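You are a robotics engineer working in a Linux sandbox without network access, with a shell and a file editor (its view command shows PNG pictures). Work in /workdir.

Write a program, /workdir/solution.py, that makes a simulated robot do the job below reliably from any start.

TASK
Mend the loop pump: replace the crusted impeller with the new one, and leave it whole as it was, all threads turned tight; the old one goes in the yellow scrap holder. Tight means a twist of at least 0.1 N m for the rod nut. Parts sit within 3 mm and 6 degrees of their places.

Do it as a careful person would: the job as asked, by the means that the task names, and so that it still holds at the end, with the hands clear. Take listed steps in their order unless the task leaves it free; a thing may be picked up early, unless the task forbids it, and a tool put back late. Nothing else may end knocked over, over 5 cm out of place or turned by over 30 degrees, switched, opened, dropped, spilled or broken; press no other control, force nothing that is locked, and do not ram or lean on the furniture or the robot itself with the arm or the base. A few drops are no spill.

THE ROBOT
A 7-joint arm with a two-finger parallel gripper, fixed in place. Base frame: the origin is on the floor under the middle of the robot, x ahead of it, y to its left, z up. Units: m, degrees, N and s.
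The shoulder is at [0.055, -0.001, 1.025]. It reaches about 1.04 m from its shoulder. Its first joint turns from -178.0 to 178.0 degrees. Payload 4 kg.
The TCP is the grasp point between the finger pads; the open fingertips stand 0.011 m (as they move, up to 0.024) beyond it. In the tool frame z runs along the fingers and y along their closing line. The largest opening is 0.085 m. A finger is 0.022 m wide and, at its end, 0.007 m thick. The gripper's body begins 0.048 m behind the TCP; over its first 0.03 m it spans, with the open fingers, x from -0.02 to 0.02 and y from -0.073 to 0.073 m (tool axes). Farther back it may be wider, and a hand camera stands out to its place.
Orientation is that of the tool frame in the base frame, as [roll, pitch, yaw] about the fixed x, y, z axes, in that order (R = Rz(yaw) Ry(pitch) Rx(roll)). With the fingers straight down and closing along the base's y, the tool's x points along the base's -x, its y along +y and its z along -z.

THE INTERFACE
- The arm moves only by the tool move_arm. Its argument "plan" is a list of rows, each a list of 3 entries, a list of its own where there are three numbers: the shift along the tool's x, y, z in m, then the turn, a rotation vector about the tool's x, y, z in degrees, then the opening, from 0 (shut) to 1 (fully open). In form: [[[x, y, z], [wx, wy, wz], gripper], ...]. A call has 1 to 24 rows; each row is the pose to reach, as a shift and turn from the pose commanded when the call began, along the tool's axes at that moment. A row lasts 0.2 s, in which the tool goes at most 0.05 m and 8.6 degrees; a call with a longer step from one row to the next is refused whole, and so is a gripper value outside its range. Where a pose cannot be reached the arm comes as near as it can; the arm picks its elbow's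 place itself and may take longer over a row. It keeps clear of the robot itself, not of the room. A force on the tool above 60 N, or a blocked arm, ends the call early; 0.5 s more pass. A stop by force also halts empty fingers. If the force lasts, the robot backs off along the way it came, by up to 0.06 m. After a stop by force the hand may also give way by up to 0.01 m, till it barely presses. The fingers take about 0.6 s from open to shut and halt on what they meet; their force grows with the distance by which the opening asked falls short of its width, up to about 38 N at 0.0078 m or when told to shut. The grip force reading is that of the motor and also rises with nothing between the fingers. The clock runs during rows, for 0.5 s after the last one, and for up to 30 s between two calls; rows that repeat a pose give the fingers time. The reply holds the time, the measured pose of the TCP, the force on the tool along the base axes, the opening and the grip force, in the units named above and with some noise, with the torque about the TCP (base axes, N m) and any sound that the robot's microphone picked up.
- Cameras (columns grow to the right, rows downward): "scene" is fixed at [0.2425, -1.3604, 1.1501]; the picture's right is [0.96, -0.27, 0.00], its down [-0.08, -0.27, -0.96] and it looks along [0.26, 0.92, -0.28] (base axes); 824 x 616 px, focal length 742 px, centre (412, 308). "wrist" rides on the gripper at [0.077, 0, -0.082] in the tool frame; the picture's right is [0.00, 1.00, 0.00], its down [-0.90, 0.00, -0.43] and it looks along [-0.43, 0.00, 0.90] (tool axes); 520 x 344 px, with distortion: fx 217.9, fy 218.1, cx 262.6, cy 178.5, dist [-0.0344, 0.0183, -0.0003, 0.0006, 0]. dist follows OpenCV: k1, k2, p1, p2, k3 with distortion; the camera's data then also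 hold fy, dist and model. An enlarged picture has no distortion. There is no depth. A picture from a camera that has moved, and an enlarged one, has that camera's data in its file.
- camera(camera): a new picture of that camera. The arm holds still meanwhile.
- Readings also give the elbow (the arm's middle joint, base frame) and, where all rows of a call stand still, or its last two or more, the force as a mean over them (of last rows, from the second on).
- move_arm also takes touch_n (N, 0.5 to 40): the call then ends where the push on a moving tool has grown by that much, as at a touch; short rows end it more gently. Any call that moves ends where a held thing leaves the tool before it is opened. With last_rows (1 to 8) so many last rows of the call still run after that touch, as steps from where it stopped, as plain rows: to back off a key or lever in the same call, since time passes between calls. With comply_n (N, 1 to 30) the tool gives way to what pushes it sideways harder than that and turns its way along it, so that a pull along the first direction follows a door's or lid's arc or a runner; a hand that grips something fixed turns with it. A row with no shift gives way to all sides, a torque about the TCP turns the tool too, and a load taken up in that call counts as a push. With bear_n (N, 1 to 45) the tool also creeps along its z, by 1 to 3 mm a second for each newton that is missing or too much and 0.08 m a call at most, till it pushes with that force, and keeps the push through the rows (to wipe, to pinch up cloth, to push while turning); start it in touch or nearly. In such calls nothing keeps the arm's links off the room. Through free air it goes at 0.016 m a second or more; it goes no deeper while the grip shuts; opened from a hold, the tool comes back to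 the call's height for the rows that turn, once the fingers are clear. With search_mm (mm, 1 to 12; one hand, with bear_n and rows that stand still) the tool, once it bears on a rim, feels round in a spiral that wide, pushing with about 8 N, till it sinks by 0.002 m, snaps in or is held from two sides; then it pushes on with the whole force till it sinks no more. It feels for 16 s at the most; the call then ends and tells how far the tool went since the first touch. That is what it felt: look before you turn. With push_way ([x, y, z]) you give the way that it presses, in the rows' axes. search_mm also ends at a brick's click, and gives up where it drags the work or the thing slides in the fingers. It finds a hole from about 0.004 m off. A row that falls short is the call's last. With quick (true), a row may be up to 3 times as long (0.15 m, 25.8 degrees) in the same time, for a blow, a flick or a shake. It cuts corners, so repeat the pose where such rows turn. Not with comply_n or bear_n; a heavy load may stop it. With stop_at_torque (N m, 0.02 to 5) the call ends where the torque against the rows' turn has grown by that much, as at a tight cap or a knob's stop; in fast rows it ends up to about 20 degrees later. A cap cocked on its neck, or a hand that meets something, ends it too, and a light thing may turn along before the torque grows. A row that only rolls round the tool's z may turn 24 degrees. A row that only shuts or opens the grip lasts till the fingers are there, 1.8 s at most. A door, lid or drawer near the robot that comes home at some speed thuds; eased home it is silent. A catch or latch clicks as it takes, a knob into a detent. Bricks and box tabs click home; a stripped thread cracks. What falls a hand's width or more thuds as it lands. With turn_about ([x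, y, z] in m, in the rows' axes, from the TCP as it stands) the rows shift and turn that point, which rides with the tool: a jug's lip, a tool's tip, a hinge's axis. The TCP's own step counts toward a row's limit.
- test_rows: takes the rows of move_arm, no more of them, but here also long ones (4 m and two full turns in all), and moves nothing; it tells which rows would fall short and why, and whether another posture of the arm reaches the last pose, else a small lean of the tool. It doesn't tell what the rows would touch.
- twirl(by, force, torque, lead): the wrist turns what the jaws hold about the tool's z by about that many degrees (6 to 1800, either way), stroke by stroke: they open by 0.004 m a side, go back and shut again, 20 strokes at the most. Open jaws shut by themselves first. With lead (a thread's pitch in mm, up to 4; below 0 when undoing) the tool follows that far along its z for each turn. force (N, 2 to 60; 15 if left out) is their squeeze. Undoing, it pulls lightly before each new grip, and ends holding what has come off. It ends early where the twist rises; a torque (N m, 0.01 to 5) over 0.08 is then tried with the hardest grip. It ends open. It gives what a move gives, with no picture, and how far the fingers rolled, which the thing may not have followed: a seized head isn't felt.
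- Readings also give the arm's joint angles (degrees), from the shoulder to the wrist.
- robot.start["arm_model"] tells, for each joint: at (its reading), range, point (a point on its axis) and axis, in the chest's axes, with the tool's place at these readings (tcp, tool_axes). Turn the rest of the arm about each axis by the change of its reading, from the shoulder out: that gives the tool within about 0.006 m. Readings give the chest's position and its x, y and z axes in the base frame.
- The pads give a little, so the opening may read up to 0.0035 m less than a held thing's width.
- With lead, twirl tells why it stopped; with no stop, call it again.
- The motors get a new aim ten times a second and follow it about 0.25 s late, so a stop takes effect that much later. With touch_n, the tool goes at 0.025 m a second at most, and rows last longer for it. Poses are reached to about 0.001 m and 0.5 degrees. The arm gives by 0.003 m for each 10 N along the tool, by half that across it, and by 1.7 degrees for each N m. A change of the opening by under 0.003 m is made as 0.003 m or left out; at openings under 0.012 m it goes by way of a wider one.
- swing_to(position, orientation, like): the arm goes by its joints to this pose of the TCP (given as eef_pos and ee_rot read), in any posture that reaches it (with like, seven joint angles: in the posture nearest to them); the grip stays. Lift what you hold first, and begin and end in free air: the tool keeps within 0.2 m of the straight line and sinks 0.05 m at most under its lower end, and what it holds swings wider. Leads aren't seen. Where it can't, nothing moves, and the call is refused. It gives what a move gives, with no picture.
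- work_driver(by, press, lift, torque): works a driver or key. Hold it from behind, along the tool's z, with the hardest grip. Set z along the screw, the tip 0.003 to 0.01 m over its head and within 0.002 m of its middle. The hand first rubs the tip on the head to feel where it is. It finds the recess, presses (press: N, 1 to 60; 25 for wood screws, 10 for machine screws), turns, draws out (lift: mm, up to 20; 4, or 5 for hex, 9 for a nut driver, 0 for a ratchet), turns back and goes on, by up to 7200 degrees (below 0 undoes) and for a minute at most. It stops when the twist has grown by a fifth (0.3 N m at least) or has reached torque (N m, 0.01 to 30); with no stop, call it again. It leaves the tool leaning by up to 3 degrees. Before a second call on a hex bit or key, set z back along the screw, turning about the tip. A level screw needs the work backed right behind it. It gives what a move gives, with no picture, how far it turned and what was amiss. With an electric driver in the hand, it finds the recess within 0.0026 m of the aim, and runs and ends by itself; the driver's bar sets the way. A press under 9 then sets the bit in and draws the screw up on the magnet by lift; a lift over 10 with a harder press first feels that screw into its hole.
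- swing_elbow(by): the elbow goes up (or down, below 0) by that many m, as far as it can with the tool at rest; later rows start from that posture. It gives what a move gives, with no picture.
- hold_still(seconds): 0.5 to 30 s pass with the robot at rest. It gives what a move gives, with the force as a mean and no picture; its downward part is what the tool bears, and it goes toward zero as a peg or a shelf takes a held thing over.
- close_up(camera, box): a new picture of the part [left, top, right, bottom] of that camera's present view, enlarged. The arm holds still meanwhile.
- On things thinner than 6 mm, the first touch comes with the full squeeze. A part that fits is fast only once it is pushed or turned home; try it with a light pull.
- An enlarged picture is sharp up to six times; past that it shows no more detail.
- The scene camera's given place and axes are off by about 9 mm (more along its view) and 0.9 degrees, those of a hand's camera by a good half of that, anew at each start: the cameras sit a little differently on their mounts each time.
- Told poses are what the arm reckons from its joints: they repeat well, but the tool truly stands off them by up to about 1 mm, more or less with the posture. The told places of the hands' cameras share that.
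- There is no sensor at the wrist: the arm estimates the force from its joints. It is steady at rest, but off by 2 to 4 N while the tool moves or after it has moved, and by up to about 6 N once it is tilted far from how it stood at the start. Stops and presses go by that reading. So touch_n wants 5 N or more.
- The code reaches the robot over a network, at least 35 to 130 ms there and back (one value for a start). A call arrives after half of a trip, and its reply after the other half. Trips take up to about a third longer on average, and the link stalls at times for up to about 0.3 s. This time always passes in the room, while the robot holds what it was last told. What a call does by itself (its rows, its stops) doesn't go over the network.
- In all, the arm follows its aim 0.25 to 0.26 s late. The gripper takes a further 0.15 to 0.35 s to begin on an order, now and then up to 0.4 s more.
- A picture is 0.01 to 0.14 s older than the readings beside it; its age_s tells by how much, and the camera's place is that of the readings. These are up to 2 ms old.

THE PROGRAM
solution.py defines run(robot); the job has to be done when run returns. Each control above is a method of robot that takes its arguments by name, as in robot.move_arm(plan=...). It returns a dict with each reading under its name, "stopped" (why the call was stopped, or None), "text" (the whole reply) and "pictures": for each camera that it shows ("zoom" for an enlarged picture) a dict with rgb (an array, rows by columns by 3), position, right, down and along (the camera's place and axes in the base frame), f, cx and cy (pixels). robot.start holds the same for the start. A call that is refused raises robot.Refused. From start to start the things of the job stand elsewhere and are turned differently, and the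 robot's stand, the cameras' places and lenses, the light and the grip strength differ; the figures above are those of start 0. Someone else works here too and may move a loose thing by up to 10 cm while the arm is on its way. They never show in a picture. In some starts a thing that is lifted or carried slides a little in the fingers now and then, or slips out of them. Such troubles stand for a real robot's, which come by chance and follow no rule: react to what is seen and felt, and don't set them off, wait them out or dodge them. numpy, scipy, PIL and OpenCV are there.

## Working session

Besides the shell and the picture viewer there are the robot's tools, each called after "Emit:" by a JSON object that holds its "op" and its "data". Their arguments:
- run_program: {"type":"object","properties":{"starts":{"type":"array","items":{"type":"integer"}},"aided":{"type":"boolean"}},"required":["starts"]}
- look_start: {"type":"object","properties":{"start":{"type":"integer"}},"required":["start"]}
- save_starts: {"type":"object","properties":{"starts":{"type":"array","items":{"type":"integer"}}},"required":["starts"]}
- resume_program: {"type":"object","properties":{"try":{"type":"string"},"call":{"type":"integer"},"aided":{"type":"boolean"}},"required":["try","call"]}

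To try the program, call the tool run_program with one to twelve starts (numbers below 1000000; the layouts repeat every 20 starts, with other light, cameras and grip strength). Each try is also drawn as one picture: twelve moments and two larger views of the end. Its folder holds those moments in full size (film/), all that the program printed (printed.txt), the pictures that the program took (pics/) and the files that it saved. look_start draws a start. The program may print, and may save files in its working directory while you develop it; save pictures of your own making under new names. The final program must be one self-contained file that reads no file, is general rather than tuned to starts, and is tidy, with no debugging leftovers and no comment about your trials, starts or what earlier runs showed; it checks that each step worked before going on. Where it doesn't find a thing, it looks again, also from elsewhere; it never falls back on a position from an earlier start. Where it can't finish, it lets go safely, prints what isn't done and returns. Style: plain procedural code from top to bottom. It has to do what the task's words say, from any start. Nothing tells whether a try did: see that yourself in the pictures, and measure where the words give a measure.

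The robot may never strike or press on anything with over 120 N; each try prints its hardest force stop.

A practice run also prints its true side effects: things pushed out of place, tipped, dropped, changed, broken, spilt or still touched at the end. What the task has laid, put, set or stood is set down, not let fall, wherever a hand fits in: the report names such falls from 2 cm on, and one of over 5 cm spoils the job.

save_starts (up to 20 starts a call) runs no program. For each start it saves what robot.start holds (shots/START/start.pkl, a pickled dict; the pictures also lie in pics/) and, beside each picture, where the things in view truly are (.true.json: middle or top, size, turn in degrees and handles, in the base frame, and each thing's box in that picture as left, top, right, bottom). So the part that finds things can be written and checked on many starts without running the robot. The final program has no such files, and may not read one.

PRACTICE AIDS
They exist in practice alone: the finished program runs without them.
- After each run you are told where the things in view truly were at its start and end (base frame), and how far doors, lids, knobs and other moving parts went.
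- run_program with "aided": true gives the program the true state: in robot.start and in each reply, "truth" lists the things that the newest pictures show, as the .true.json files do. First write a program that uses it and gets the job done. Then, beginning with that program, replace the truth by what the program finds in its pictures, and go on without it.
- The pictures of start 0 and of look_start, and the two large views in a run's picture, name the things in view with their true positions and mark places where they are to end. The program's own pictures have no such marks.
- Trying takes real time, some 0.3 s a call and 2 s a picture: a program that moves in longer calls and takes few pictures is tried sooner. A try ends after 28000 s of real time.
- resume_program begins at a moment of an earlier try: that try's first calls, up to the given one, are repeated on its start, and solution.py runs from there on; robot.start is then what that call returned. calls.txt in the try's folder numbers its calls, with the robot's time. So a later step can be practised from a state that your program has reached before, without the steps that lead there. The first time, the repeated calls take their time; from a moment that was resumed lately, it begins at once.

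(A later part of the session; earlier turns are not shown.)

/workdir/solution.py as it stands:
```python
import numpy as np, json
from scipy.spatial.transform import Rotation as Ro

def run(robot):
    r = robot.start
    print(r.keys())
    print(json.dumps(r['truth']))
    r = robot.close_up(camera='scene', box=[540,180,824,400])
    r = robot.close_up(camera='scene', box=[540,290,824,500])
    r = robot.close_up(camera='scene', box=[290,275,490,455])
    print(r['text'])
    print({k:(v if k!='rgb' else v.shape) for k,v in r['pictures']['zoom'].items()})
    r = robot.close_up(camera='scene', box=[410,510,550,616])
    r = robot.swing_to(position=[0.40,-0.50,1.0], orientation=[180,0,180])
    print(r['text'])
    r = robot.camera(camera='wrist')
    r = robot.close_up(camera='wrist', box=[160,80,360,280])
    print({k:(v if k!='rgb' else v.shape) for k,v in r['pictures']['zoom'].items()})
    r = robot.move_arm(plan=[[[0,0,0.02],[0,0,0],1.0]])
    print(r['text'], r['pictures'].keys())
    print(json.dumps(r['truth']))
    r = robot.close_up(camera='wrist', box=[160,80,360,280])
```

View /workdir/runs/003_start0/pics/001_zoom.png

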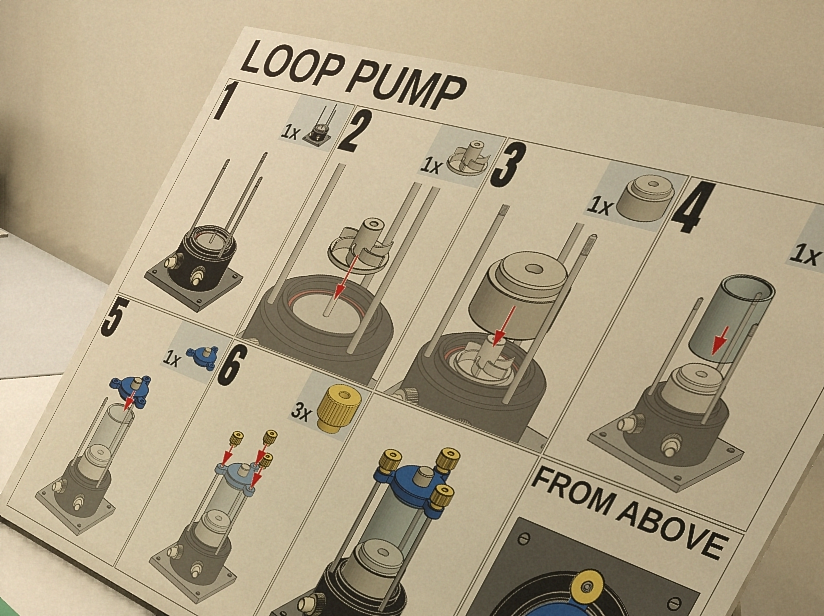

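View /workdir/runs/003_start0/pics/002_zoom.png

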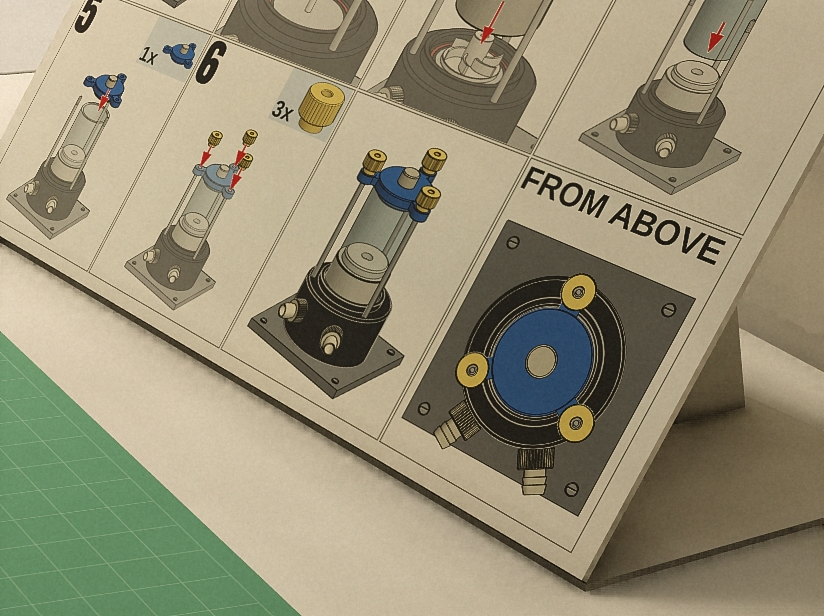

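View /workdir/runs/003_start0/pics/003_zoom.png

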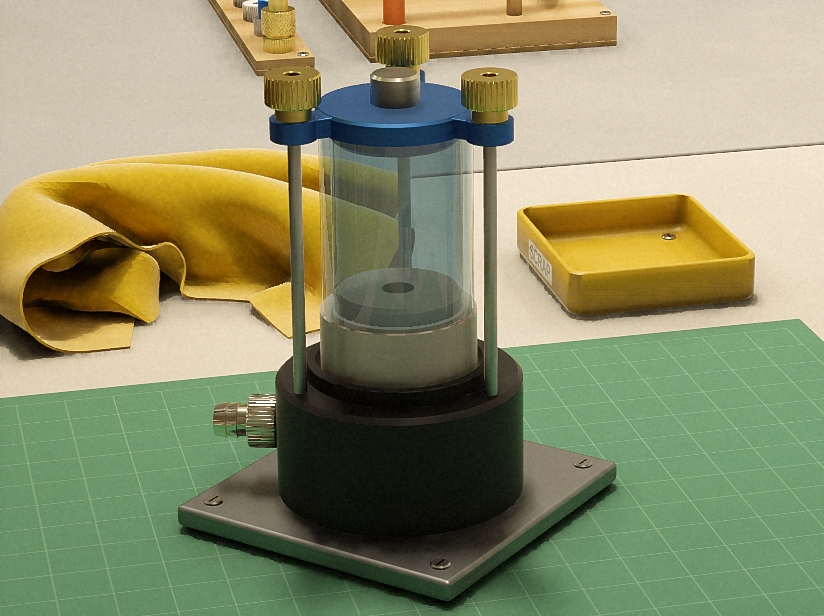

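View /workdir/runs/003_start0/pics/004_zoom.png

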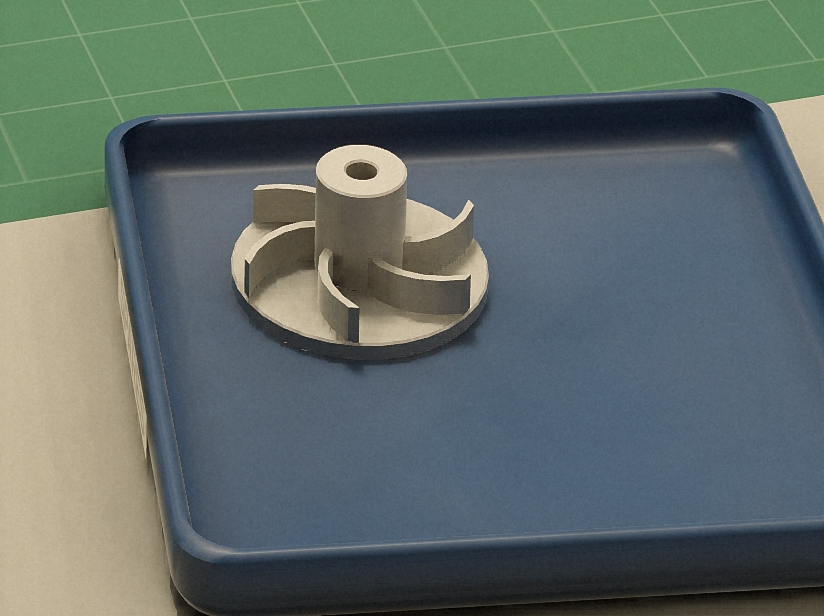

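View /workdir/runs/003_start0/pics/009_zoom.png

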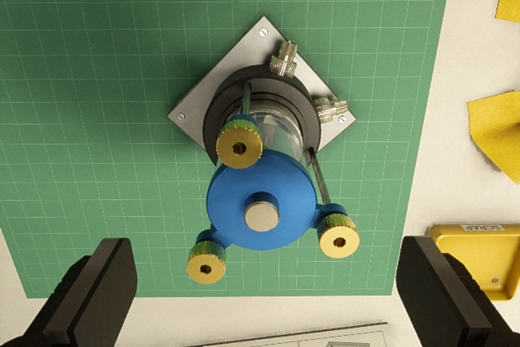

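```bash
cd /workdir && cat > dev/lib0.py <<'EOF'
import numpy as np, json, math
from scipy.spatial.transform import Rotation as Ro
S = {}
def note(r):
    S['r'] = r
    if 'eef_pos' in r:
        S['p'] = np.array(r['eef_pos'], float)
        S['R'] = Ro.from_euler('xyz', r['ee_rot'], degrees=True).as_matrix()
        S['j'] = r['joint angles']
    return r
def begin(robot):
    S['robot'] = robot
    note(robot.start)
    S['g'] = 1.0
def brief(tag, r=None):
    r = r or S['r']
    print(tag, r['clock'], r['eef_pos'], r['ee_rot'], 'F', r['force'], 'M', r['moment'], 'gap', r['finger_gap'], r['grasp_force'], 'j7', r['joint angles'][6], 'stop', r['stopped'])
    extra = [l for l in r['text'].split('\n') if l.split(':')[0] not in ('clock','eef_pos','ee_rot','force','moment','finger_gap','grasp_force','joint angles','elbow','chest position','chest axes',"joints allow a turn about the tool's z of")]
    if extra: print('     ', extra)
def down(psi):
    return Ro.from_euler('xyz', [180, 0, psi], degrees=True).as_matrix()
def yaw():
    return math.degrees(math.atan2(S['R'][1,0], S['R'][0,0]))
def go(p, psi=None, g=None, step=0.04, **kw):
    p = np.array(p, float)
    if g is not None: S['g'] = g
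    R = S['R']
    if psi is None: psi = yaw()
    d = R.T @ (p - S['p'])
    turn = (psi - yaw() + 180) % 360 - 180
    if abs(S['j'][6] + turn) > 172: turn -= 360*np.sign(turn)
    tilt = Ro.from_matrix(R.T @ down(yaw())).as_rotvec()
    n = max(1, int(math.ceil(max(np.linalg.norm(d)/step, abs(turn)/8.0))))
    if n > 24:
        go(S['p'] + (p - S['p'])/2, yaw() + turn/2, g, step)
        return go(p, psi, g, step, **kw)
    rows = []
    for i in range(1, n+1):
        f = i/n
        w = (Ro.from_rotvec(tilt*f) * Ro.from_rotvec([0,0,-math.radians(turn)*f])).as_rotvec(degrees=True)
        rows.append([list(d*f), list(w), S['g']])
    return note(S['robot'].move_arm(plan=rows, **kw))
def settle(p, psi, tol=0.0003):
    for k in range(4):
        if np.linalg.norm(np.array(p)-S['p']) < tol: break
        go(p, psi)
def grip(g):
    S['g'] = g
    return note(S['robot'].move_arm(plan=[[[0,0,0],[0,0,0],g]]))
def project(pic, P):
    d = np.array(P) - pic['position']
    z = d @ pic['along']
    return pic['cx'] + pic['f']*(d @ pic['right'])/z, pic['cy'] + pic['f']*(d @ pic['down'])/z, z
def scene_zoom(P, half):
    pic = S['scene']
    u, v, z = project(pic, P)
    h = half*pic['f']/z
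    return S['robot'].close_up(camera='scene', box=[int(u-h*1.33), int(v-h), int(u+h*1.33), int(v+h)])
def truth(r, names=None):
    for t in r.get('truth', []):
        if names is None or any(n in t['name'] for n in names):
            print('   T', t['name'], t.get('centre', t.get('top')), t.get('size'), 'yaw', t.get('yaw'), 'tilt', t.get('tilt'), t.get('foot_top_z'))
SCENE0 = dict(position=np.array([0.2425,-1.3604,1.1501]), right=np.array([0.9623,-0.2719,0]), down=np.array([-0.0758,-0.2683,-0.9604]), along=np.array([0.2611,0.9242,-0.2788]), f=742., cx=412., cy=308.)
S['scene'] = SCENE0
EOF
cat > dev/e1.py <<'EOF'
def run(robot):
    begin(robot)
    C = np.array([0.423,-0.502]); Y=-136
    rods = [C + 0.04*np.array([math.cos(math.radians(Y+90+120*k)), math.sin(math.radians(Y+90+120*k))]) for k in range(3)]
    note(robot.swing_to(position=[*rods[0],1.0], orientation=[180,0,-50], like=[-52.9, 43.7, 7.4, 50.1, -5.2, 86.5, 0]))
    brief('swing')
    grip(0.4); brief('grip')
    go([*rods[0], 0.95], -50); brief('above')
    settle([*rods[0], 0.95], -50); brief('settled')
    go([*rods[0], 0.926], -50, touch_n=8); brief('down')
    scene_zoom([*C,0.92], 0.07)
    robot.camera(camera='wrist')
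    grip(0.0); brief('shut')
    r = scene_zoom([*C,0.92], 0.07); truth(r, ['nut'])
    for k in range(8):
        note(robot.twirl(by=-360, lead=-1.0, force=30)); brief('twirl')
        r = scene_zoom([*C,0.92], 0.07); truth(r, ['nut'])
        if S['r']['finger_gap'] < 0.022: break
EOF
cat dev/lib0.py dev/e1.py > solution.py
```

```text
(no output)
```

Emit:
{"op": "run_program", "data": {"starts": [0], "aided": true}}

```text
start 0: the program ran to its end; ended at 254 s after 24 calls; force stops 0; side effects: rod nut is still touched; picture: runs/004_start0/film.png
truly, at the start (base frame, m): loop pump middle [0.421, -0.5, 0.823], turned -136.0 degrees; new impeller middle [0.432, -0.81, 0.754], turned -100.0 degrees; pump cover middle [0.423, -0.502, 0.811], turned -136.0 degrees; reservoir tube middle [0.423, -0.502, 0.856], turned -136.0 degrees; reservoir top middle [0.43, -0.509, 0.897], turned -136.0 degrees; rod nut middle [0.451, -0.531, 0.907], turned -136.0 degrees; rod nut middle [0.434, -0.464, 0.907], turned -136.0 degrees; rod nut middle [0.384, -0.512, 0.907], turned -136.0 degrees; yellow scrap holder top [0.585, -0.28, 0.744], turned -90.0 degrees
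truly, at the end (base frame, m): loop pump middle [0.421, -0.501, 0.823], turned -137.0 degrees; new impeller middle [0.432, -0.81, 0.754], turned -100.0 degrees; pump cover middle [0.423, -0.503, 0.811], turned -137.0 degrees; reservoir tube middle [0.423, -0.503, 0.856], turned -137.0 degrees; reservoir top middle [0.43, -0.51, 0.897], turned -137.0 degrees; rod nut middle [0.45, -0.533, 0.917], turned -119.0 degrees; rod nut middle [0.435, -0.465, 0.907], turned -136.0 degrees; rod nut middle [0.384, -0.512, 0.907], turned -136.0 degrees; yellow scrap holder top [0.585, -0.28, 0.744], turned -90.0 degrees; blue spares tray middle [0.447, -0.83, 0.746], turned -100.0 degrees; drip towel middle [0.37, -0.227, 0.76], its own corners [[0.311, -0.199, 0.741], [0.344, -0.313, 0.741], [0.413, -0.321, 0.741], [0.466, -0.112, 0.742]], 29% lying open; leaflet middle [0.808, -0.546, 0.873], turned -81.0 degrees
ilt 0 [0.899, 0.915]
twirl 95.3 [0.4504, -0.5309, 0.9275] [179.8, -0.6, -49.9] F [-1.0, -0.4, -0.7] M [-0.23, -0.17, -0.08] gap 0.0296 0.0 j7 7.2 stop None
      ['mean force: [-1.03, -0.37, -0.77]', 'fingers rolled: -360.0', 'strokes: 4']
   T rod nut [0.451, -0.531, 0.908] [0.02, 0.02, 0.016] yaw -134.0 tilt 0 [0.9, 0.916]
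   T rod nut [0.434, -0.464, 0.907] [0.02, 0.02, 0.016] yaw -136.0 tilt 0 [0.899, 0.915]
   T rod nut [0.384, -0.512, 0.907] [0.02, 0.02, 0.016] yaw -136.0 tilt 0 [0.899, 0.915]
twirl 135.7 [0.4507, -0.5311, 0.9284] [179.5, -0.6, -50.5] F [1.0, -0.5, 0.2] M [-0.03, 0.11, -0.2] gap 0.0304 0.0 j7 6.6 stop None
      ['mean force: [0.95, -0.5, 0.17]', 'fingers rolled: -360.0', 'strokes: 4']
   T rod nut [0.451, -0.532, 0.909] [0.02, 0.02, 0.016] yaw -130.0 tilt 0 [0.901, 0.917]
   T rod nut [0.434, -0.464, 0.907] [0.02, 0.02, 0.016] yaw -136.0 tilt 0 [0.899, 0.915]
   T rod nut [0.384, -0.512, 0.907] [0.02, 0.02, 0.016] yaw -136.0 tilt 0 [0.899, 0.915]
twirl 175.8 [0.4507, -0.5313, 0.9295] [179.4, -0.6, -50.7] F [-1.0, -1.1, -0.1] M [0.08, -0.29, -0.12] gap 0.0296 0.0 j7 6.4 stop None
      ['mean force: [-1.0, -1.12, -0.23]', 'fingers rolled: -360.0', 'strokes: 4']
   T rod nut [0.451, -0.532, 0.91] [0.02, 0.02, 0.016] yaw -118.0 tilt 0 [0.902, 0.918]
   T rod nut [0.435, -0.464, 0.907] [0.02, 0.02, 0.016] yaw -137.0 tilt 0 [0.899, 0.915]
   T rod nut [0.384, -0.512, 0.907] [0.02, 0.02, 0.016] yaw -137.0 tilt 0 [0.899, 0.915]
twirl 216.1 [0.4505, -0.5314, 0.9302] [179.3, -0.6, -51.0] F [-0.3, -2.2, -1.2] M [0.18, -0.19, -0.08] gap 0.0285 0.1 j7 6.1 stop None
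      ['mean force: [-0.31, -2.23, -1.25]', 'fingers rolled: -360.0', 'strokes: 4']
   T rod nut [0.451, -0.532, 0.911] [0.02, 0.02, 0.016] yaw -119.0 tilt 0 [0.903, 0.919]
   T rod nut [0.435, -0.465, 0.907] [0.02, 0.02, 0.016] yaw -136.0 tilt 0 [0.899, 0.915]
   T rod nut [0.384, -0.512, 0.907] [0.02, 0.02, 0.016] yaw -136.0 tilt 0 [0.899, 0.915]
twirl 253.9 [0.4505, -0.5321, 0.9363] [178.9, -0.4, -51.1] F [0.2, -0.4, -0.9] M [-0.17, 0.07, -0.38] gap 0.0183 37.9 j7 5.7 stop it has come off its thread and is still held
      ['fingers rolled: -360.0', 'strokes: 4', 'stopped: it has come off its thread and is still held']
   T rod nut [0.45, -0.533, 0.917] [0.02, 0.02, 0.016] yaw -119.0 tilt 1 [0.909, 0.925]
   T rod nut [0.435, -0.465, 0.907] [0.02, 0.02, 0.016] yaw -136.0 tilt 0 [0.899, 0.915]
   T rod nut [0.384, -0.512, 0.907] [0.02, 0.02, 0.016] yaw -136.0 tilt 0 [0.899, 0.915]
```

```bash
cd /workdir; d=$(ls -d runs/* | tail -1); cat $d/printed.txt; ls $d/pics | grep png | tr '\n' ' '
```

```text
swing 5.4 [0.4506, -0.531, 1.0001] [179.8, -0.1, -50.3] F [-1.9, -0.6, -1.2] M [-0.15, -0.32, -0.17] gap 0.085 0.1 j7 5.6 stop None
grip 7.0 [0.4508, -0.5309, 1.0002] [179.8, -0.1, -49.8] F [-1.1, -0.4, -0.7] M [-0.21, -0.22, -0.3] gap 0.0343 0.1 j7 6.1 stop None
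      ['mean force: [-1.21, -0.27, -0.67]']
above 7.9 [0.4512, -0.5309, 0.9493] [-179.8, 0.2, -50.4] F [-1.3, -0.7, 1.7] M [-0.06, -0.26, -0.07] gap 0.0343 0.1 j7 6.4 stop None
settled 11.0 [0.4512, -0.5307, 0.9496] [-179.8, 0.2, -50.4] F [-0.7, -1.3, 2.1] M [0.08, -0.12, -0.09] gap 0.0343 0.0 j7 6.4 stop None
down 12.5 [0.4506, -0.5303, 0.926] [-179.9, -0.4, -49.9] F [-0.7, 0.1, 0.8] M [-0.12, -0.26, -0.17] gap 0.0343 0.1 j7 7.2 stop None
shut 14.0 [0.4502, -0.5308, 0.926] [180.0, -0.4, -49.9] F [-1.9, -1.5, 0.6] M [-0.06, -0.08, -0.24] gap 0.0199 38.2 j7 7.2 stop None
      ['mean force: [-1.31, -0.73, 0.53]']
   T rod nut [0.451, -0.531, 0.907] [0.02, 0.02, 0.016] yaw -136.0 tilt 0 [0.899, 0.915]
   T rod nut [0.434, -0.464, 0.907] [0.02, 0.02, 0.016] yaw -136.0 tilt 0 [0.899, 0.915]
   T rod nut [0.384, -0.512, 0.907] [0.02, 0.02, 0.016] yaw -136.0 tilt 0 [0.899, 0.915]
twirl 54.0 [0.4508, -0.5312, 0.9265] [179.9, -0.5, -49.7] F [0.1, -1.4, 0.2] M [-0.1, 0.02, -0.19] gap 0.0304 0.1 j7 7.3 stop None
      ['mean force: [0.0, -1.18, 0.13]', 'fingers rolled: -360.0', 'strokes: 4']
   T rod nut [0.451, -0.531, 0.908] [0.02, 0.02, 0.016] yaw -136.0 tilt 0 [0.9, 0.916]
   T rod nut [0.434, -0.464, 0.907] [0.02, 0.02, 0.016] yaw -136.0 tilt 0 [0.899, 0.915]
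   T rod nut [0.384, -0.512, 0.907] [0.02, 0.02, 0.016] yaw -136.0 tilt 0 [0.899, 0.915]
twirl 95.3 [0.4504, -0.5309, 0.9275] [179.8, -0.6, -49.9] F [-1.0, -0.4, -0.7] M [-0.23, -0.17, -0.08] gap 0.0296 0.0 j7 7.2 stop None
      ['mean force: [-1.03, -0.37, -0.77]', 'fingers rolled: -360.0', 'strokes: 4']
   T rod nut [0.451, -0.531, 0.908] [0.02, 0.02, 0.016] yaw -134.0 tilt 0 [0.9, 0.916]
   T rod nut [0.434, -0.464, 0.907] [0.02, 0.02, 0.016] yaw -136.0 tilt 0 [0.899, 0.915]
   T rod nut [0.384, -0.512, 0.907] [0.02, 0.02, 0.016] yaw -136.0 tilt 0 [0.899, 0.915]
twirl 135.7 [0.4507, -0.5311, 0.9284] [179.5, -0.6, -50.5] F [1.0, -0.5, 0.2] M [-0.03, 0.11, -0.2] gap 0.0304 0.0 j7 6.6 stop None
      ['mean force: [0.95, -0.5, 0.17]', 'fingers rolled: -360.0', 'strokes: 4']
   T rod nut [0.451, -0.532, 0.909] [0.02, 0.02, 0.016] yaw -130.0 tilt 0 [0.901, 0.917]
   T rod nut [0.434, -0.464, 0.907] [0.02, 0.02, 0.016] yaw -136.0 tilt 0 [0.899, 0.915]
   T rod nut [0.384, -0.512, 0.907] [0.02, 0.02, 0.016] yaw -136.0 tilt 0 [0.899, 0.915]
twirl 175.8 [0.4507, -0.5313, 0.9295] [179.4, -0.6, -50.7] F [-1.0, -1.1, -0.1] M [0.08, -0.29, -0.12] gap 0.0296 0.0 j7 6.4 stop None
      ['mean force: [-1.0, -1.12, -0.23]', 'fingers rolled: -360.0', 'strokes: 4']
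   T rod nut [0.451, -0.532, 0.91] [0.02, 0.02, 0.016] yaw -118.0 tilt 0 [0.902, 0.918]
   T rod nut [0.435, -0.464, 0.907] [0.02, 0.02, 0.016] yaw -137.0 tilt 0 [0.899, 0.915]
   T rod nut [0.384, -0.512, 0.907] [0.02, 0.02, 0.016] yaw -137.0 tilt 0 [0.899, 0.915]
twirl 216.1 [0.4505, -0.5314, 0.9302] [179.3, -0.6, -51.0] F [-0.3, -2.2, -1.2] M [0.18, -0.19, -0.08] gap 0.0285 0.1 j7 6.1 stop None
      ['mean force: [-0.31, -2.23, -1.25]', 'fingers rolled: -360.0', 'strokes: 4']
   T rod nut [0.451, -0.532, 0.911] [0.02, 0.02, 0.016] yaw -119.0 tilt 0 [0.903, 0.919]
   T rod nut [0.435, -0.465, 0.907] [0.02, 0.02, 0.016] yaw -136.0 tilt 0 [0.899, 0.915]
   T rod nut [0.384, -0.512, 0.907] [0.02, 0.02, 0.016] yaw -136.0 tilt 0 [0.899, 0.915]
twirl 253.9 [0.4505, -0.5321, 0.9363] [178.9, -0.4, -51.1] F [0.2, -0.4, -0.9] M [-0.17, 0.07, -0.38] gap 0.0183 37.9 j7 5.7 stop it has come off its thread and is still held
      ['fingers rolled: -360.0', 'strokes: 4', 'stopped: it has come off its thread and is still held']
   T rod nut [0.45, -0.533, 0.917] [0.02, 0.02, 0.016] yaw -119.0 tilt 1 [0.909, 0.925]
   T rod nut [0.435, -0.465, 0.907] [0.02, 0.02, 0.016] yaw -136.0 tilt 0 [0.899, 0.915]
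   T rod nut [0.384, -0.512, 0.907] [0.02, 0.02, 0.016] yaw -136.0 tilt 0 [0.899, 0.915]
000_scene.png 000_wrist.png 011_zoom.png 012_wrist.png 014_zoom.png 017_zoom.png 020_zoom.png 023_zoom.png 026_zoom.png 029_zoom.png 032_zoom.png 
```

```bash
cd /workdir && cat > dev/mos.py <<'EOF'
import sys
from PIL import Image, ImageDraw
out, cols, w = sys.argv[1], int(sys.argv[2]), int(sys.argv[3])
ims = [Image.open(f).convert('RGB') for f in sys.argv[4:]]
ims = [im.resize((w, int(im.height*w/im.width)), Image.LANCZOS) for im in ims]
h = max(im.height for im in ims)
W = Image.new('RGB', (w*cols, h*((len(ims)+cols-1)//cols)))
for k, im in enumerate(ims):
    ImageDraw.Draw(im).text((3,3), '/'.join(sys.argv[4+k].split('/')[-3::2])[-40:], fill=(255,0,255))
    W.paste(im, (w*(k%cols), h*(k//cols)))
W.save(out)
EOF
d=runs/004_start0/pics; python3 dev/mos.py pics/m.png 2 640 $d/011_zoom.png $d/012_wrist.png $d/014_zoom.png $d/032_zoom.png
cat > dev/e2.py <<'EOF'
def run(robot):
    begin(robot)
    note(robot.swing_to(position=[0.42,-0.45,1.05], orientation=[180,0,-50], like=[-52.9, 43.7, 7.4, 50.1, -5.2, 86.5, 0]))
    brief('swing')
    def rel(d, w=(0,0,0), n=1, hold=0, g=1.0):
        rows = [[[x*(i+1)/n for x in d],[x*(i+1)/n for x in w],g] for i in range(n)]
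        rows += [rows[-1]]*hold
        r = note(robot.move_arm(plan=rows))
        print(d, w, n, hold, '->', r['clock'], r['eef_pos'], r['ee_rot'], r['force'], r['moment'], r['joint angles'][6])
    for k in range(3): rel([0,0,0])
    for k in range(6): rel([0.0003,0,0])
    for k in range(6): rel([-0.0003,0,0])
    for k in range(4): rel([0,0,0.0003])
    for k in range(4): rel([0,0,-0.0003])
    for k in range(2):
        rel([0,0,-0.02]); rel([0,0,0.02]); rel([0,0,0], hold=5)
        rel([0.02,0,0]); rel([-0.02,0,0])
        rel([0,0.02,0]); rel([0,-0.02,0])
    rel([0,0,0],[0,0,160],n=7)
    for k in range(2):
        for j in range(4): rel([0,0,0],[0,0,-80],n=4)
        rel([0,0,0],[0,0,320],n=14)
EOF
cat dev/lib0.py dev/e2.py > solution.py
```

```text
(no output)
```

Emit:
{"op": "run_program", "data": {"starts": [0,1,2,3]}}

```text
start 0: the program ran to its end; ended at 65 s after 49 calls; force stops 0; side effects: none; picture: runs/005_start0/film.png
truly, at the start (base frame, m): loop pump middle [0.421, -0.5, 0.823], turned -136.0 degrees; new impeller middle [0.432, -0.81, 0.754], turned -100.0 degrees; pump cover middle [0.423, -0.502, 0.811], turned -136.0 degrees; reservoir tube middle [0.423, -0.502, 0.856], turned -136.0 degrees; reservoir top middle [0.43, -0.509, 0.897], turned -136.0 degrees; rod nut middle [0.451, -0.531, 0.907], turned -136.0 degrees; rod nut middle [0.434, -0.464, 0.907], turned -136.0 degrees; rod nut middle [0.384, -0.512, 0.907], turned -136.0 degrees; yellow scrap holder top [0.585, -0.28, 0.744], turned -90.0 degrees
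truly, at the end (base frame, m): loop pump middle [0.421, -0.5, 0.823], turned -136.0 degrees; new impeller middle [0.432, -0.81, 0.754], turned -100.0 degrees; pump cover middle [0.423, -0.502, 0.811], turned -136.0 degrees; reservoir tube middle [0.423, -0.502, 0.856], turned -136.0 degrees; reservoir top middle [0.43, -0.509, 0.897], turned -136.0 degrees; rod nut middle [0.451, -0.531, 0.907], turned -136.0 degrees; rod nut middle [0.434, -0.464, 0.907], turned -136.0 degrees; rod nut middle [0.384, -0.512, 0.907], turned -136.0 degrees; yellow scrap holder top [0.585, -0.28, 0.744], turned -90.0 degrees; drip towel middle [0.37, -0.227, 0.76], its own corners [[0.311, -0.199, 0.741], [0.344, -0.313, 0.741], [0.413, -0.321, 0.741], [0.466, -0.112, 0.742]], 29% lying open
0.02, 0] (0, 0, 0) 1 0 -> 28.5 [0.4049, -0.4626, 1.0504] [-179.9, -0.1, -49.8] [0.0, 0.4, 0.4] [-0.12, -0.04, -0.21] 4.8
[0, -0.02, 0] (0, 0, 0) 1 0 -> 29.3 [0.4197, -0.4503, 1.0497] [-180.0, 0.0, -49.9] [0.0, -1.0, 0.6] [0.02, -0.17, -0.3] 2.7
[0, 0, -0.02] (0, 0, 0) 1 0 -> 30.0 [0.4199, -0.4496, 1.07] [-180.0, -0.1, -49.8] [0.7, -1.6, -1.4] [0.14, -0.04, -0.21] 2.7
[0, 0, 0.02] (0, 0, 0) 1 0 -> 30.8 [0.4199, -0.4496, 1.0505] [-179.9, -0.1, -49.8] [0.3, -1.4, -0.3] [-0.01, -0.09, -0.16] 2.8
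[0, 0, 0] (0, 0, 0) 1 5 -> 32.6 [0.4199, -0.4497, 1.0504] [-179.9, -0.1, -49.8] [0.4, -1.6, -0.7] [0.0, -0.07, -0.15] 2.8
[0.02, 0, 0] (0, 0, 0) 1 0 -> 33.3 [0.4322, -0.4652, 1.0506] [-180.0, 0.0, -49.8] [-1.1, -0.2, 0.3] [-0.3, -0.1, -0.24] 2.8
[-0.02, 0, 0] (0, 0, 0) 1 0 -> 34.1 [0.4203, -0.4494, 1.0493] [-179.9, -0.1, -49.8] [-0.5, 0.9, -0.4] [-0.31, -0.17, -0.18] 2.8
[0, 0.02, 0] (0, 0, 0) 1 0 -> 34.9 [0.4047, -0.4627, 1.0499] [-179.9, -0.1, -49.8] [0.7, 0.0, -0.1] [-0.16, 0.12, -0.25] 4.9
[0, -0.02, 0] (0, 0, 0) 1 0 -> 35.7 [0.4203, -0.4501, 1.0501] [-180.0, -0.1, -49.8] [-0.7, -0.7, 0.5] [-0.09, -0.2, -0.06] 2.8
[0, 0, 0] [0, 0, 160] 7 0 -> 38.9 [0.4202, -0.45, 1.0502] [-180.0, 0.1, 149.9] [-0.3, -1.5, 0.4] [0.04, -0.16, -0.05] -139.8
[0, 0, 0] [0, 0, -80] 4 0 -> 40.5 [0.42, -0.4502, 1.0503] [-179.9, -0.1, -129.8] [0.5, 0.2, -1.2] [-0.19, 0.08, -0.29] -80.8
[0, 0, 0] [0, 0, -80] 4 0 -> 42.3 [0.4202, -0.4498, 1.05] [180.0, 0.2, -49.9] [-0.4, -0.6, -0.5] [0.06, -0.09, -0.17] -12.9
[0, 0, 0] [0, 0, -80] 4 0 -> 44.2 [0.4201, -0.4497, 1.0499] [179.7, -0.1, 30.1] [-0.5, -1.6, -1.2] [0.12, -0.34, -0.21] 60.2
[0, 0, 0] [0, 0, -80] 4 0 -> 46.1 [0.4196, -0.4505, 1.0495] [179.8, 0.1, 110.1] [-0.9, 1.2, 0.7] [-0.43, -0.22, -0.14] 135.6
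[0, 0, 0] [0, 0, 320] 14 0 -> 51.9 [0.4201, -0.4504, 1.05] [-179.9, 0.1, 149.9] [-1.5, -1.2, 0.0] [0.08, -0.29, -0.08] -139.0
[0, 0, 0] [0, 0, -80] 4 0 -> 53.7 [0.4197, -0.4504, 1.0505] [-179.9, -0.1, -129.9] [-0.7, -1.0, 0.2] [-0.18, -0.21, -0.35] -79.9
[0, 0, 0] [0, 0, -80] 4 0 -> 55.5 [0.4204, -0.4499, 1.0499] [-180.0, 0.0, -49.6] [0.1, -1.3, -0.2] [0.17, -0.02, -0.11] -13.5
[0, 0, 0] [0, 0, -80] 4 0 -> 57.4 [0.42, -0.4501, 1.0499] [179.8, -0.1, 30.3] [-1.0, -0.1, -1.0] [-0.15, -0.11, -0.07] 60.0
[0, 0, 0] [0, 0, -80] 4 0 -> 59.3 [0.4196, -0.4498, 1.0496] [179.8, 0.0, 110.0] [-0.9, -1.8, 0.1] [0.2, -0.19, 0.01] 135.2
[0, 0, 0] [0, 0, 320] 14 0 -> 64.9 [0.4198, -0.4496, 1.05] [-179.9, 0.1, 149.6] [-0.8, -2.1, 0.4] [0.0, -0.19, -0.12] -140.5

start 1: the program ran to its end; ended at 67 s after 49 calls; force stops 0; side effects: none; picture: runs/005_start1/film.png
truly, at the start (base frame, m): loop pump middle [0.417, -0.363, 0.823], turned -98.0 degrees; new impeller middle [0.577, -0.665, 0.754], turned -98.0 degrees; pump cover middle [0.42, -0.364, 0.811], turned -98.0 degrees; reservoir tube middle [0.42, -0.364, 0.856], turned -98.0 degrees; reservoir top middle [0.43, -0.365, 0.897], turned -98.0 degrees; rod nut middle [0.46, -0.369, 0.907], turned -98.0 degrees; rod nut middle [0.405, -0.327, 0.907], turned -98.0 degrees; rod nut middle [0.396, -0.396, 0.907], turned -98.0 degrees; yellow scrap holder top [0.685, -0.13, 0.744], turned -90.0 degrees
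truly, at the end (base frame, m): loop pump middle [0.417, -0.363, 0.823], turned -98.0 degrees; new impeller middle [0.577, -0.665, 0.754], turned -98.0 degrees; pump cover middle [0.42, -0.364, 0.811], turned -98.0 degrees; reservoir tube middle [0.42, -0.364, 0.856], turned -98.0 degrees; reservoir top middle [0.43, -0.365, 0.897], turned -98.0 degrees; rod nut middle [0.46, -0.369, 0.907], turned -98.0 degrees; rod nut middle [0.405, -0.327, 0.907], turned -98.0 degrees; rod nut middle [0.396, -0.396, 0.907], turned -98.0 degrees; yellow scrap holder top [0.685, -0.13, 0.744], turned -90.0 degrees; blue spares tray middle [0.592, -0.685, 0.746], turned -98.0 degrees; leaflet middle [0.803, -0.469, 0.873], turned -95.0 degrees
3, -0.3, 1.0] [-0.14, 0.03, 0.08] 2.0
[0, 0.02, 0] (0, 0, 0) 1 0 -> 30.5 [0.4044, -0.4624, 1.0497] [179.9, 0.0, -50.0] [0.6, 0.2, 0.4] [-0.14, 0.13, 0.04] 4.1
[0, -0.02, 0] (0, 0, 0) 1 0 -> 31.2 [0.4195, -0.4502, 1.0504] [179.8, 0.0, -50.0] [-0.9, -1.2, 0.3] [-0.03, -0.12, 0.17] 2.1
[0, 0, -0.02] (0, 0, 0) 1 0 -> 32.0 [0.4201, -0.4499, 1.0701] [179.9, -0.1, -50.0] [1.1, -0.1, -0.3] [-0.12, 0.12, 0.08] 2.2
[0, 0, 0.02] (0, 0, 0) 1 0 -> 32.8 [0.4201, -0.45, 1.0499] [179.9, 0.0, -50.0] [0.1, 0.8, 1.8] [-0.28, -0.1, 0.35] 2.2
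[0, 0, 0] (0, 0, 0) 1 5 -> 34.6 [0.42, -0.45, 1.0497] [179.9, 0.0, -50.0] [0.1, 0.7, 1.3] [-0.28, -0.09, 0.35] 2.2
[0.02, 0, 0] (0, 0, 0) 1 0 -> 35.4 [0.4327, -0.4652, 1.0503] [179.9, 0.0, -50.0] [-0.4, 1.5, 0.6] [-0.47, 0.03, 0.24] 2.2
[-0.02, 0, 0] (0, 0, 0) 1 0 -> 36.2 [0.4197, -0.4496, 1.0493] [179.9, 0.0, -50.0] [-0.1, -0.5, 0.8] [-0.02, -0.07, 0.16] 2.2
[0, 0.02, 0] (0, 0, 0) 1 0 -> 37.0 [0.4046, -0.4628, 1.0504] [-180.0, 0.0, -50.0] [-0.2, 0.7, 1.3] [-0.05, 0.14, 0.21] 4.3
[0, -0.02, 0] (0, 0, 0) 1 0 -> 37.8 [0.4198, -0.4496, 1.0503] [179.8, 0.0, -50.0] [-0.2, 0.5, 2.0] [-0.27, -0.05, 0.22] 2.2
[0, 0, 0] [0, 0, 160] 7 0 -> 41.0 [0.4205, -0.45, 1.0506] [180.0, 0.3, 149.8] [-1.1, 1.1, 0.5] [-0.31, -0.17, 0.04] -139.7
[0, 0, 0] [0, 0, -80] 4 0 -> 42.6 [0.42, -0.4507, 1.0501] [179.9, -0.1, -129.6] [-0.1, 1.4, 1.5] [-0.46, -0.17, 0.13] -80.6
[0, 0, 0] [0, 0, -80] 4 0 -> 44.5 [0.4195, -0.4495, 1.0499] [180.0, 0.0, -50.0] [0.8, 1.3, -0.6] [-0.4, 0.21, 0.17] -13.1
[0, 0, 0] [0, 0, -80] 4 0 -> 46.4 [0.4195, -0.4508, 1.0494] [179.8, -0.1, 30.2] [-0.7, 0.6, 0.4] [-0.27, -0.02, 0.11] 60.8
[0, 0, 0] [0, 0, -80] 4 0 -> 48.4 [0.4206, -0.4498, 1.0496] [-179.8, 0.1, 110.3] [0.2, 0.2, 0.7] [-0.29, -0.07, 0.0] 135.7
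[0, 0, 0] [0, 0, 320] 14 0 -> 54.0 [0.4204, -0.4502, 1.05] [-179.8, 0.1, 149.7] [-0.4, 0.5, -0.1] [-0.28, -0.1, 0.06] -139.2
[0, 0, 0] [0, 0, -80] 4 0 -> 55.6 [0.4208, -0.4495, 1.0505] [-180.0, -0.2, -129.6] [-0.8, 0.8, 0.5] [-0.33, -0.11, 0.09] -80.1
[0, 0, 0] [0, 0, -80] 4 0 -> 57.4 [0.4194, -0.4502, 1.0501] [180.0, -0.1, -49.9] [0.1, -2.2, 0.8] [0.18, 0.32, 0.02] -13.7
[0, 0, 0] [0, 0, -80] 4 0 -> 59.3 [0.4198, -0.4499, 1.0502] [-180.0, -0.2, 30.4] [-2.5, 0.9, -1.3] [-0.18, -0.44, -0.02] 60.3
[0, 0, 0] [0, 0, -80] 4 0 -> 61.3 [0.4196, -0.4501, 1.0494] [179.8, 0.0, 110.3] [0.0, 0.0, 0.4] [-0.11, 0.05, 0.13] 135.1
[0, 0, 0] [0, 0, 320] 14 0 -> 66.9 [0.4201, -0.4503, 1.05] [180.0, 0.1, 149.7] [-0.6, 0.9, -0.2] [-0.36, -0.07, 0.17] -140.3

start 2: the program ran to its end; ended at 70 s after 49 calls; force stops 0; side effects: none; picture: runs/005_start2/film.png
truly, at the start (base frame, m): loop pump middle [0.343, -0.434, 0.823], turned -38.0 degrees; new impeller middle [0.449, -0.746, 0.754], turned -74.0 degrees; pump cover middle [0.344, -0.432, 0.811], turned -38.0 degrees; reservoir tube middle [0.344, -0.432, 0.856], turned -38.0 degrees; reservoir top middle [0.35, -0.424, 0.897], turned -38.0 degrees; rod nut middle [0.369, -0.4, 0.907], turned -38.0 degrees; rod nut middle [0.305, -0.426, 0.907], turned -38.0 degrees; rod nut middle [0.36, -0.469, 0.907], turned -38.0 degrees; yellow scrap holder top [0.585, -0.23, 0.744], turned -90.0 degrees; drip towel middle [0.37, -0.177, 0.76], its own corners [[0.311, -0.149, 0.741], [0.344, -0.263, 0.741], [0.413, -0.271, 0.741], [0.466, -0.062, 0.742]], 29% lying open
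truly, at the end (base frame, m): loop pump middle [0.343, -0.434, 0.823], turned -38.0 degrees; new impeller middle [0.449, -0.746, 0.754], turned -74.0 degrees; pump cover middle [0.344, -0.432, 0.811], turned -38.0 degrees; reservoir tube middle [0.344, -0.432, 0.856], turned -38.0 degrees; reservoir top middle [0.35, -0.424, 0.897], turned -38.0 degrees; rod nut middle [0.369, -0.4, 0.907], turned -38.0 degrees; rod nut middle [0.305, -0.426, 0.907], turned -38.0 degrees; rod nut middle [0.36, -0.469, 0.907], turned -38.0 degrees; yellow scrap holder top [0.585, -0.23, 0.744], turned -90.0 degrees; leaflet middle [0.692, -0.531, 0.873], turned -99.0 degrees; drip towel middle [0.37, -0.177, 0.76], its own corners [[0.311, -0.149, 0.741], [0.344, -0.263, 0.741], [0.413, -0.271, 0.741], [0.466, -0.062, 0.742]], 29% lying open; blue spares tray middle [0.471, -0.758, 0.746], turned -74.0 degrees
 0.37, 0.09] 3.0
[0, 0.02, 0] (0, 0, 0) 1 0 -> 32.8 [0.4048, -0.4624, 1.0498] [179.9, 0.0, -50.2] [0.2, 0.2, -1.3] [-0.02, 0.25, 0.15] 5.1
[0, -0.02, 0] (0, 0, 0) 1 0 -> 33.6 [0.4196, -0.4498, 1.0498] [179.9, 0.0, -50.2] [-0.1, 0.0, -0.2] [-0.08, 0.09, -0.12] 3.1
[0, 0, -0.02] (0, 0, 0) 1 0 -> 34.4 [0.4204, -0.4501, 1.0693] [-180.0, 0.0, -50.1] [-1.3, -0.7, -0.4] [-0.07, 0.07, -0.08] 3.1
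[0, 0, 0.02] (0, 0, 0) 1 0 -> 35.2 [0.4201, -0.4499, 1.0507] [-180.0, 0.0, -50.1] [-0.8, -0.3, 0.4] [0.1, 0.22, -0.03] 2.5
[0, 0, 0] (0, 0, 0) 1 5 -> 37.0 [0.42, -0.45, 1.0503] [-180.0, 0.0, -50.1] [-0.6, -0.5, 0.0] [0.13, 0.25, -0.03] 2.5
[0.02, 0, 0] (0, 0, 0) 1 0 -> 37.8 [0.4323, -0.4654, 1.0499] [-180.0, 0.0, -50.1] [-1.3, 0.7, -0.8] [-0.25, 0.12, 0.08] 2.4
[-0.02, 0, 0] (0, 0, 0) 1 0 -> 38.5 [0.4194, -0.4496, 1.0505] [-180.0, -0.1, -50.1] [0.5, -0.8, -1.4] [0.03, 0.2, -0.05] 2.6
[0, 0.02, 0] (0, 0, 0) 1 0 -> 39.3 [0.4047, -0.4625, 1.0503] [-180.0, 0.0, -50.1] [0.2, -0.4, -0.5] [-0.11, 0.17, 0.04] 4.6
[0, -0.02, 0] (0, 0, 0) 1 0 -> 40.1 [0.4197, -0.4501, 1.0498] [179.9, 0.0, -50.2] [-0.4, -0.8, -0.7] [-0.04, 0.11, 0.07] 2.5
[0, 0, 0] [0, 0, 160] 7 0 -> 43.4 [0.4203, -0.4504, 1.0502] [-179.9, 0.1, 149.9] [-1.3, -0.5, 0.2] [-0.08, 0.09, 0.11] -139.7
[0, 0, 0] [0, 0, -80] 4 0 -> 45.1 [0.4196, -0.4506, 1.0499] [180.0, 0.0, -129.8] [0.3, -0.1, 0.0] [-0.16, 0.29, -0.03] -80.7
[0, 0, 0] [0, 0, -80] 4 0 -> 47.0 [0.4197, -0.4501, 1.0495] [179.9, 0.1, -49.8] [-0.6, 0.0, -0.6] [-0.16, 0.13, -0.13] -12.8
[0, 0, 0] [0, 0, -80] 4 0 -> 48.9 [0.4201, -0.4505, 1.0499] [179.9, 0.2, 30.0] [0.5, -0.2, -0.1] [-0.05, 0.55, -0.04] 60.6
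[0, 0, 0] [0, 0, -80] 4 0 -> 50.8 [0.4194, -0.4499, 1.0501] [179.9, 0.2, 110.1] [0.0, -0.6, 0.4] [0.13, 0.25, -0.03] 135.4
[0, 0, 0] [0, 0, 320] 14 0 -> 56.6 [0.4199, -0.4501, 1.0505] [-179.8, 0.1, 149.9] [0.5, -0.4, -1.0] [-0.08, 0.11, 0.11] -139.0
[0, 0, 0] [0, 0, -80] 4 0 -> 58.3 [0.4195, -0.4503, 1.0504] [-180.0, 0.0, -129.7] [-0.4, -1.2, -1.0] [-0.02, 0.01, -0.15] -79.7
[0, 0, 0] [0, 0, -80] 4 0 -> 60.0 [0.42, -0.4502, 1.0498] [-180.0, 0.0, -49.9] [0.0, 0.1, 0.4] [-0.17, 0.13, -0.11] -13.9
[0, 0, 0] [0, 0, -80] 4 0 -> 62.0 [0.4201, -0.45, 1.0503] [179.7, -0.1, 30.2] [0.5, -0.8, -0.6] [0.18, 0.2, 0.13] 60.0
[0, 0, 0] [0, 0, -80] 4 0 -> 63.9 [0.4201, -0.4504, 1.05] [179.6, -0.1, 110.2] [-0.8, -0.2, -1.1] [-0.21, -0.07, 0.04] 135.2
[0, 0, 0] [0, 0, 320] 14 0 -> 69.5 [0.4192, -0.4503, 1.0493] [-180.0, -0.1, 149.6] [0.3, -0.3, -0.3] [0.04, 0.14, -0.06] -140.5

start 3: the program ran to its end; ended at 65 s after 49 calls; force stops 0; side effects: none; picture: runs/005_start3/film.png
truly, at the start (base frame, m): loop pump middle [0.377, -0.432, 0.823], turned -174.0 degrees; new impeller middle [0.519, -0.679, 0.754], turned -71.0 degrees; pump cover middle [0.378, -0.434, 0.811], turned -174.0 degrees; reservoir tube middle [0.378, -0.434, 0.856], turned -174.0 degrees; reservoir top middle [0.379, -0.444, 0.897], turned -174.0 degrees; rod nut middle [0.382, -0.474, 0.907], turned -174.0 degrees; rod nut middle [0.41, -0.411, 0.907], turned -174.0 degrees; rod nut middle [0.341, -0.418, 0.907], turned -174.0 degrees; yellow scrap holder top [0.635, -0.13, 0.744], turned -90.0 degrees
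truly, at the end (base frame, m): loop pump middle [0.377, -0.432, 0.823], turned -174.0 degrees; new impeller middle [0.519, -0.679, 0.754], turned -71.0 degrees; pump cover middle [0.378, -0.434, 0.811], turned -174.0 degrees; reservoir tube middle [0.378, -0.434, 0.856], turned -174.0 degrees; reservoir top middle [0.379, -0.444, 0.897], turned -174.0 degrees; rod nut middle [0.382, -0.474, 0.907], turned -174.0 degrees; rod nut middle [0.41, -0.411, 0.907], turned -174.0 degrees; rod nut middle [0.341, -0.418, 0.907], turned -174.0 degrees; yellow scrap holder top [0.635, -0.13, 0.744], turned -90.0 degrees; leaflet middle [0.742, -0.377, 0.873], turned -103.0 degrees; blue spares tray middle [0.542, -0.69, 0.746], turned -71.0 degrees
, -2.4, -0.7] [0.18, 0.21, -0.05] 2.4
[0, 0.02, 0] (0, 0, 0) 1 0 -> 28.6 [0.4048, -0.4622, 1.0497] [-179.9, 0.1, -49.7] [0.1, 0.3, 0.9] [-0.07, -0.01, 0.0] 4.4
[0, -0.02, 0] (0, 0, 0) 1 0 -> 29.4 [0.4198, -0.45, 1.05] [179.9, 0.0, -49.8] [0.2, -0.3, 0.1] [-0.04, 0.08, 0.08] 2.4
[0, 0, -0.02] (0, 0, 0) 1 0 -> 30.2 [0.42, -0.4497, 1.0697] [-180.0, 0.0, -49.8] [-1.3, -0.2, -0.9] [-0.09, -0.25, -0.07] 2.4
[0, 0, 0.02] (0, 0, 0) 1 0 -> 30.9 [0.4197, -0.4498, 1.0505] [-180.0, 0.0, -49.8] [0.8, -0.1, -0.9] [0.09, 0.12, 0.0] 2.5
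[0, 0, 0] (0, 0, 0) 1 5 -> 32.7 [0.4197, -0.4498, 1.0502] [-180.0, 0.0, -49.8] [0.9, -0.1, -1.3] [0.12, 0.14, -0.02] 2.5
[0.02, 0, 0] (0, 0, 0) 1 0 -> 33.5 [0.4329, -0.4647, 1.0495] [-180.0, 0.1, -49.8] [0.4, -1.4, -0.6] [0.07, -0.1, -0.02] 2.4
[-0.02, 0, 0] (0, 0, 0) 1 0 -> 34.2 [0.4201, -0.45, 1.0496] [-180.0, 0.0, -49.8] [1.2, -0.7, -2.7] [0.23, 0.02, -0.13] 2.5
[0, 0.02, 0] (0, 0, 0) 1 0 -> 35.0 [0.405, -0.4629, 1.0502] [-180.0, 0.0, -49.7] [0.5, -0.4, -0.6] [0.0, 0.09, -0.03] 4.6
[0, -0.02, 0] (0, 0, 0) 1 0 -> 35.7 [0.4198, -0.4501, 1.0498] [179.9, 0.0, -49.8] [-0.4, -0.5, -2.0] [-0.15, -0.09, 0.05] 2.5
[0, 0, 0] [0, 0, 160] 7 0 -> 38.9 [0.4203, -0.4496, 1.0505] [-179.9, 0.1, 149.9] [0.5, -1.8, -1.0] [0.3, 0.0, 0.01] -139.7
[0, 0, 0] [0, 0, -80] 4 0 -> 40.5 [0.4201, -0.4503, 1.0502] [179.9, -0.1, -129.9] [0.2, -1.3, -0.3] [0.19, 0.02, 0.08] -80.9
[0, 0, 0] [0, 0, -80] 4 0 -> 42.4 [0.42, -0.4501, 1.0502] [179.9, 0.2, -49.9] [1.5, -0.6, -1.4] [0.01, 0.1, 0.03] -12.9
[0, 0, 0] [0, 0, -80] 4 0 -> 44.3 [0.4197, -0.4499, 1.0503] [179.9, 0.0, 29.9] [1.5, -0.6, -0.3] [0.14, 0.32, 0.05] 60.4
[0, 0, 0] [0, 0, -80] 4 0 -> 46.2 [0.4192, -0.4504, 1.05] [179.8, 0.0, 110.0] [-0.3, -1.3, -0.3] [0.14, -0.19, 0.04] 135.6
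[0, 0, 0] [0, 0, 320] 14 0 -> 51.8 [0.4199, -0.4498, 1.0504] [180.0, 0.3, 149.8] [0.0, -1.2, -0.4] [-0.01, -0.12, -0.03] -139.0
[0, 0, 0] [0, 0, -80] 4 0 -> 53.4 [0.4198, -0.4505, 1.05] [-179.9, 0.0, -130.0] [0.9, -0.1, -0.7] [-0.07, 0.17, -0.15] -79.9
[0, 0, 0] [0, 0, -80] 4 0 -> 55.2 [0.4202, -0.45, 1.0504] [179.8, 0.1, -49.7] [2.4, -1.0, -2.2] [-0.02, 0.43, -0.12] -13.7
[0, 0, 0] [0, 0, -80] 4 0 -> 57.1 [0.42, -0.4501, 1.0503] [179.9, 0.0, 30.0] [0.6, -2.8, -1.1] [0.34, -0.15, -0.07] 60.0
[0, 0, 0] [0, 0, -80] 4 0 -> 59.0 [0.4201, -0.4505, 1.0499] [179.8, 0.0, 110.3] [-0.3, -1.7, -3.1] [-0.01, 0.0, 0.04] 135.4
[0, 0, 0] [0, 0, 320] 14 0 -> 64.6 [0.4202, -0.45, 1.0506] [180.0, 0.1, 149.8] [2.1, -2.4, -2.1] [0.38, 0.28, -0.01] -140.4
```

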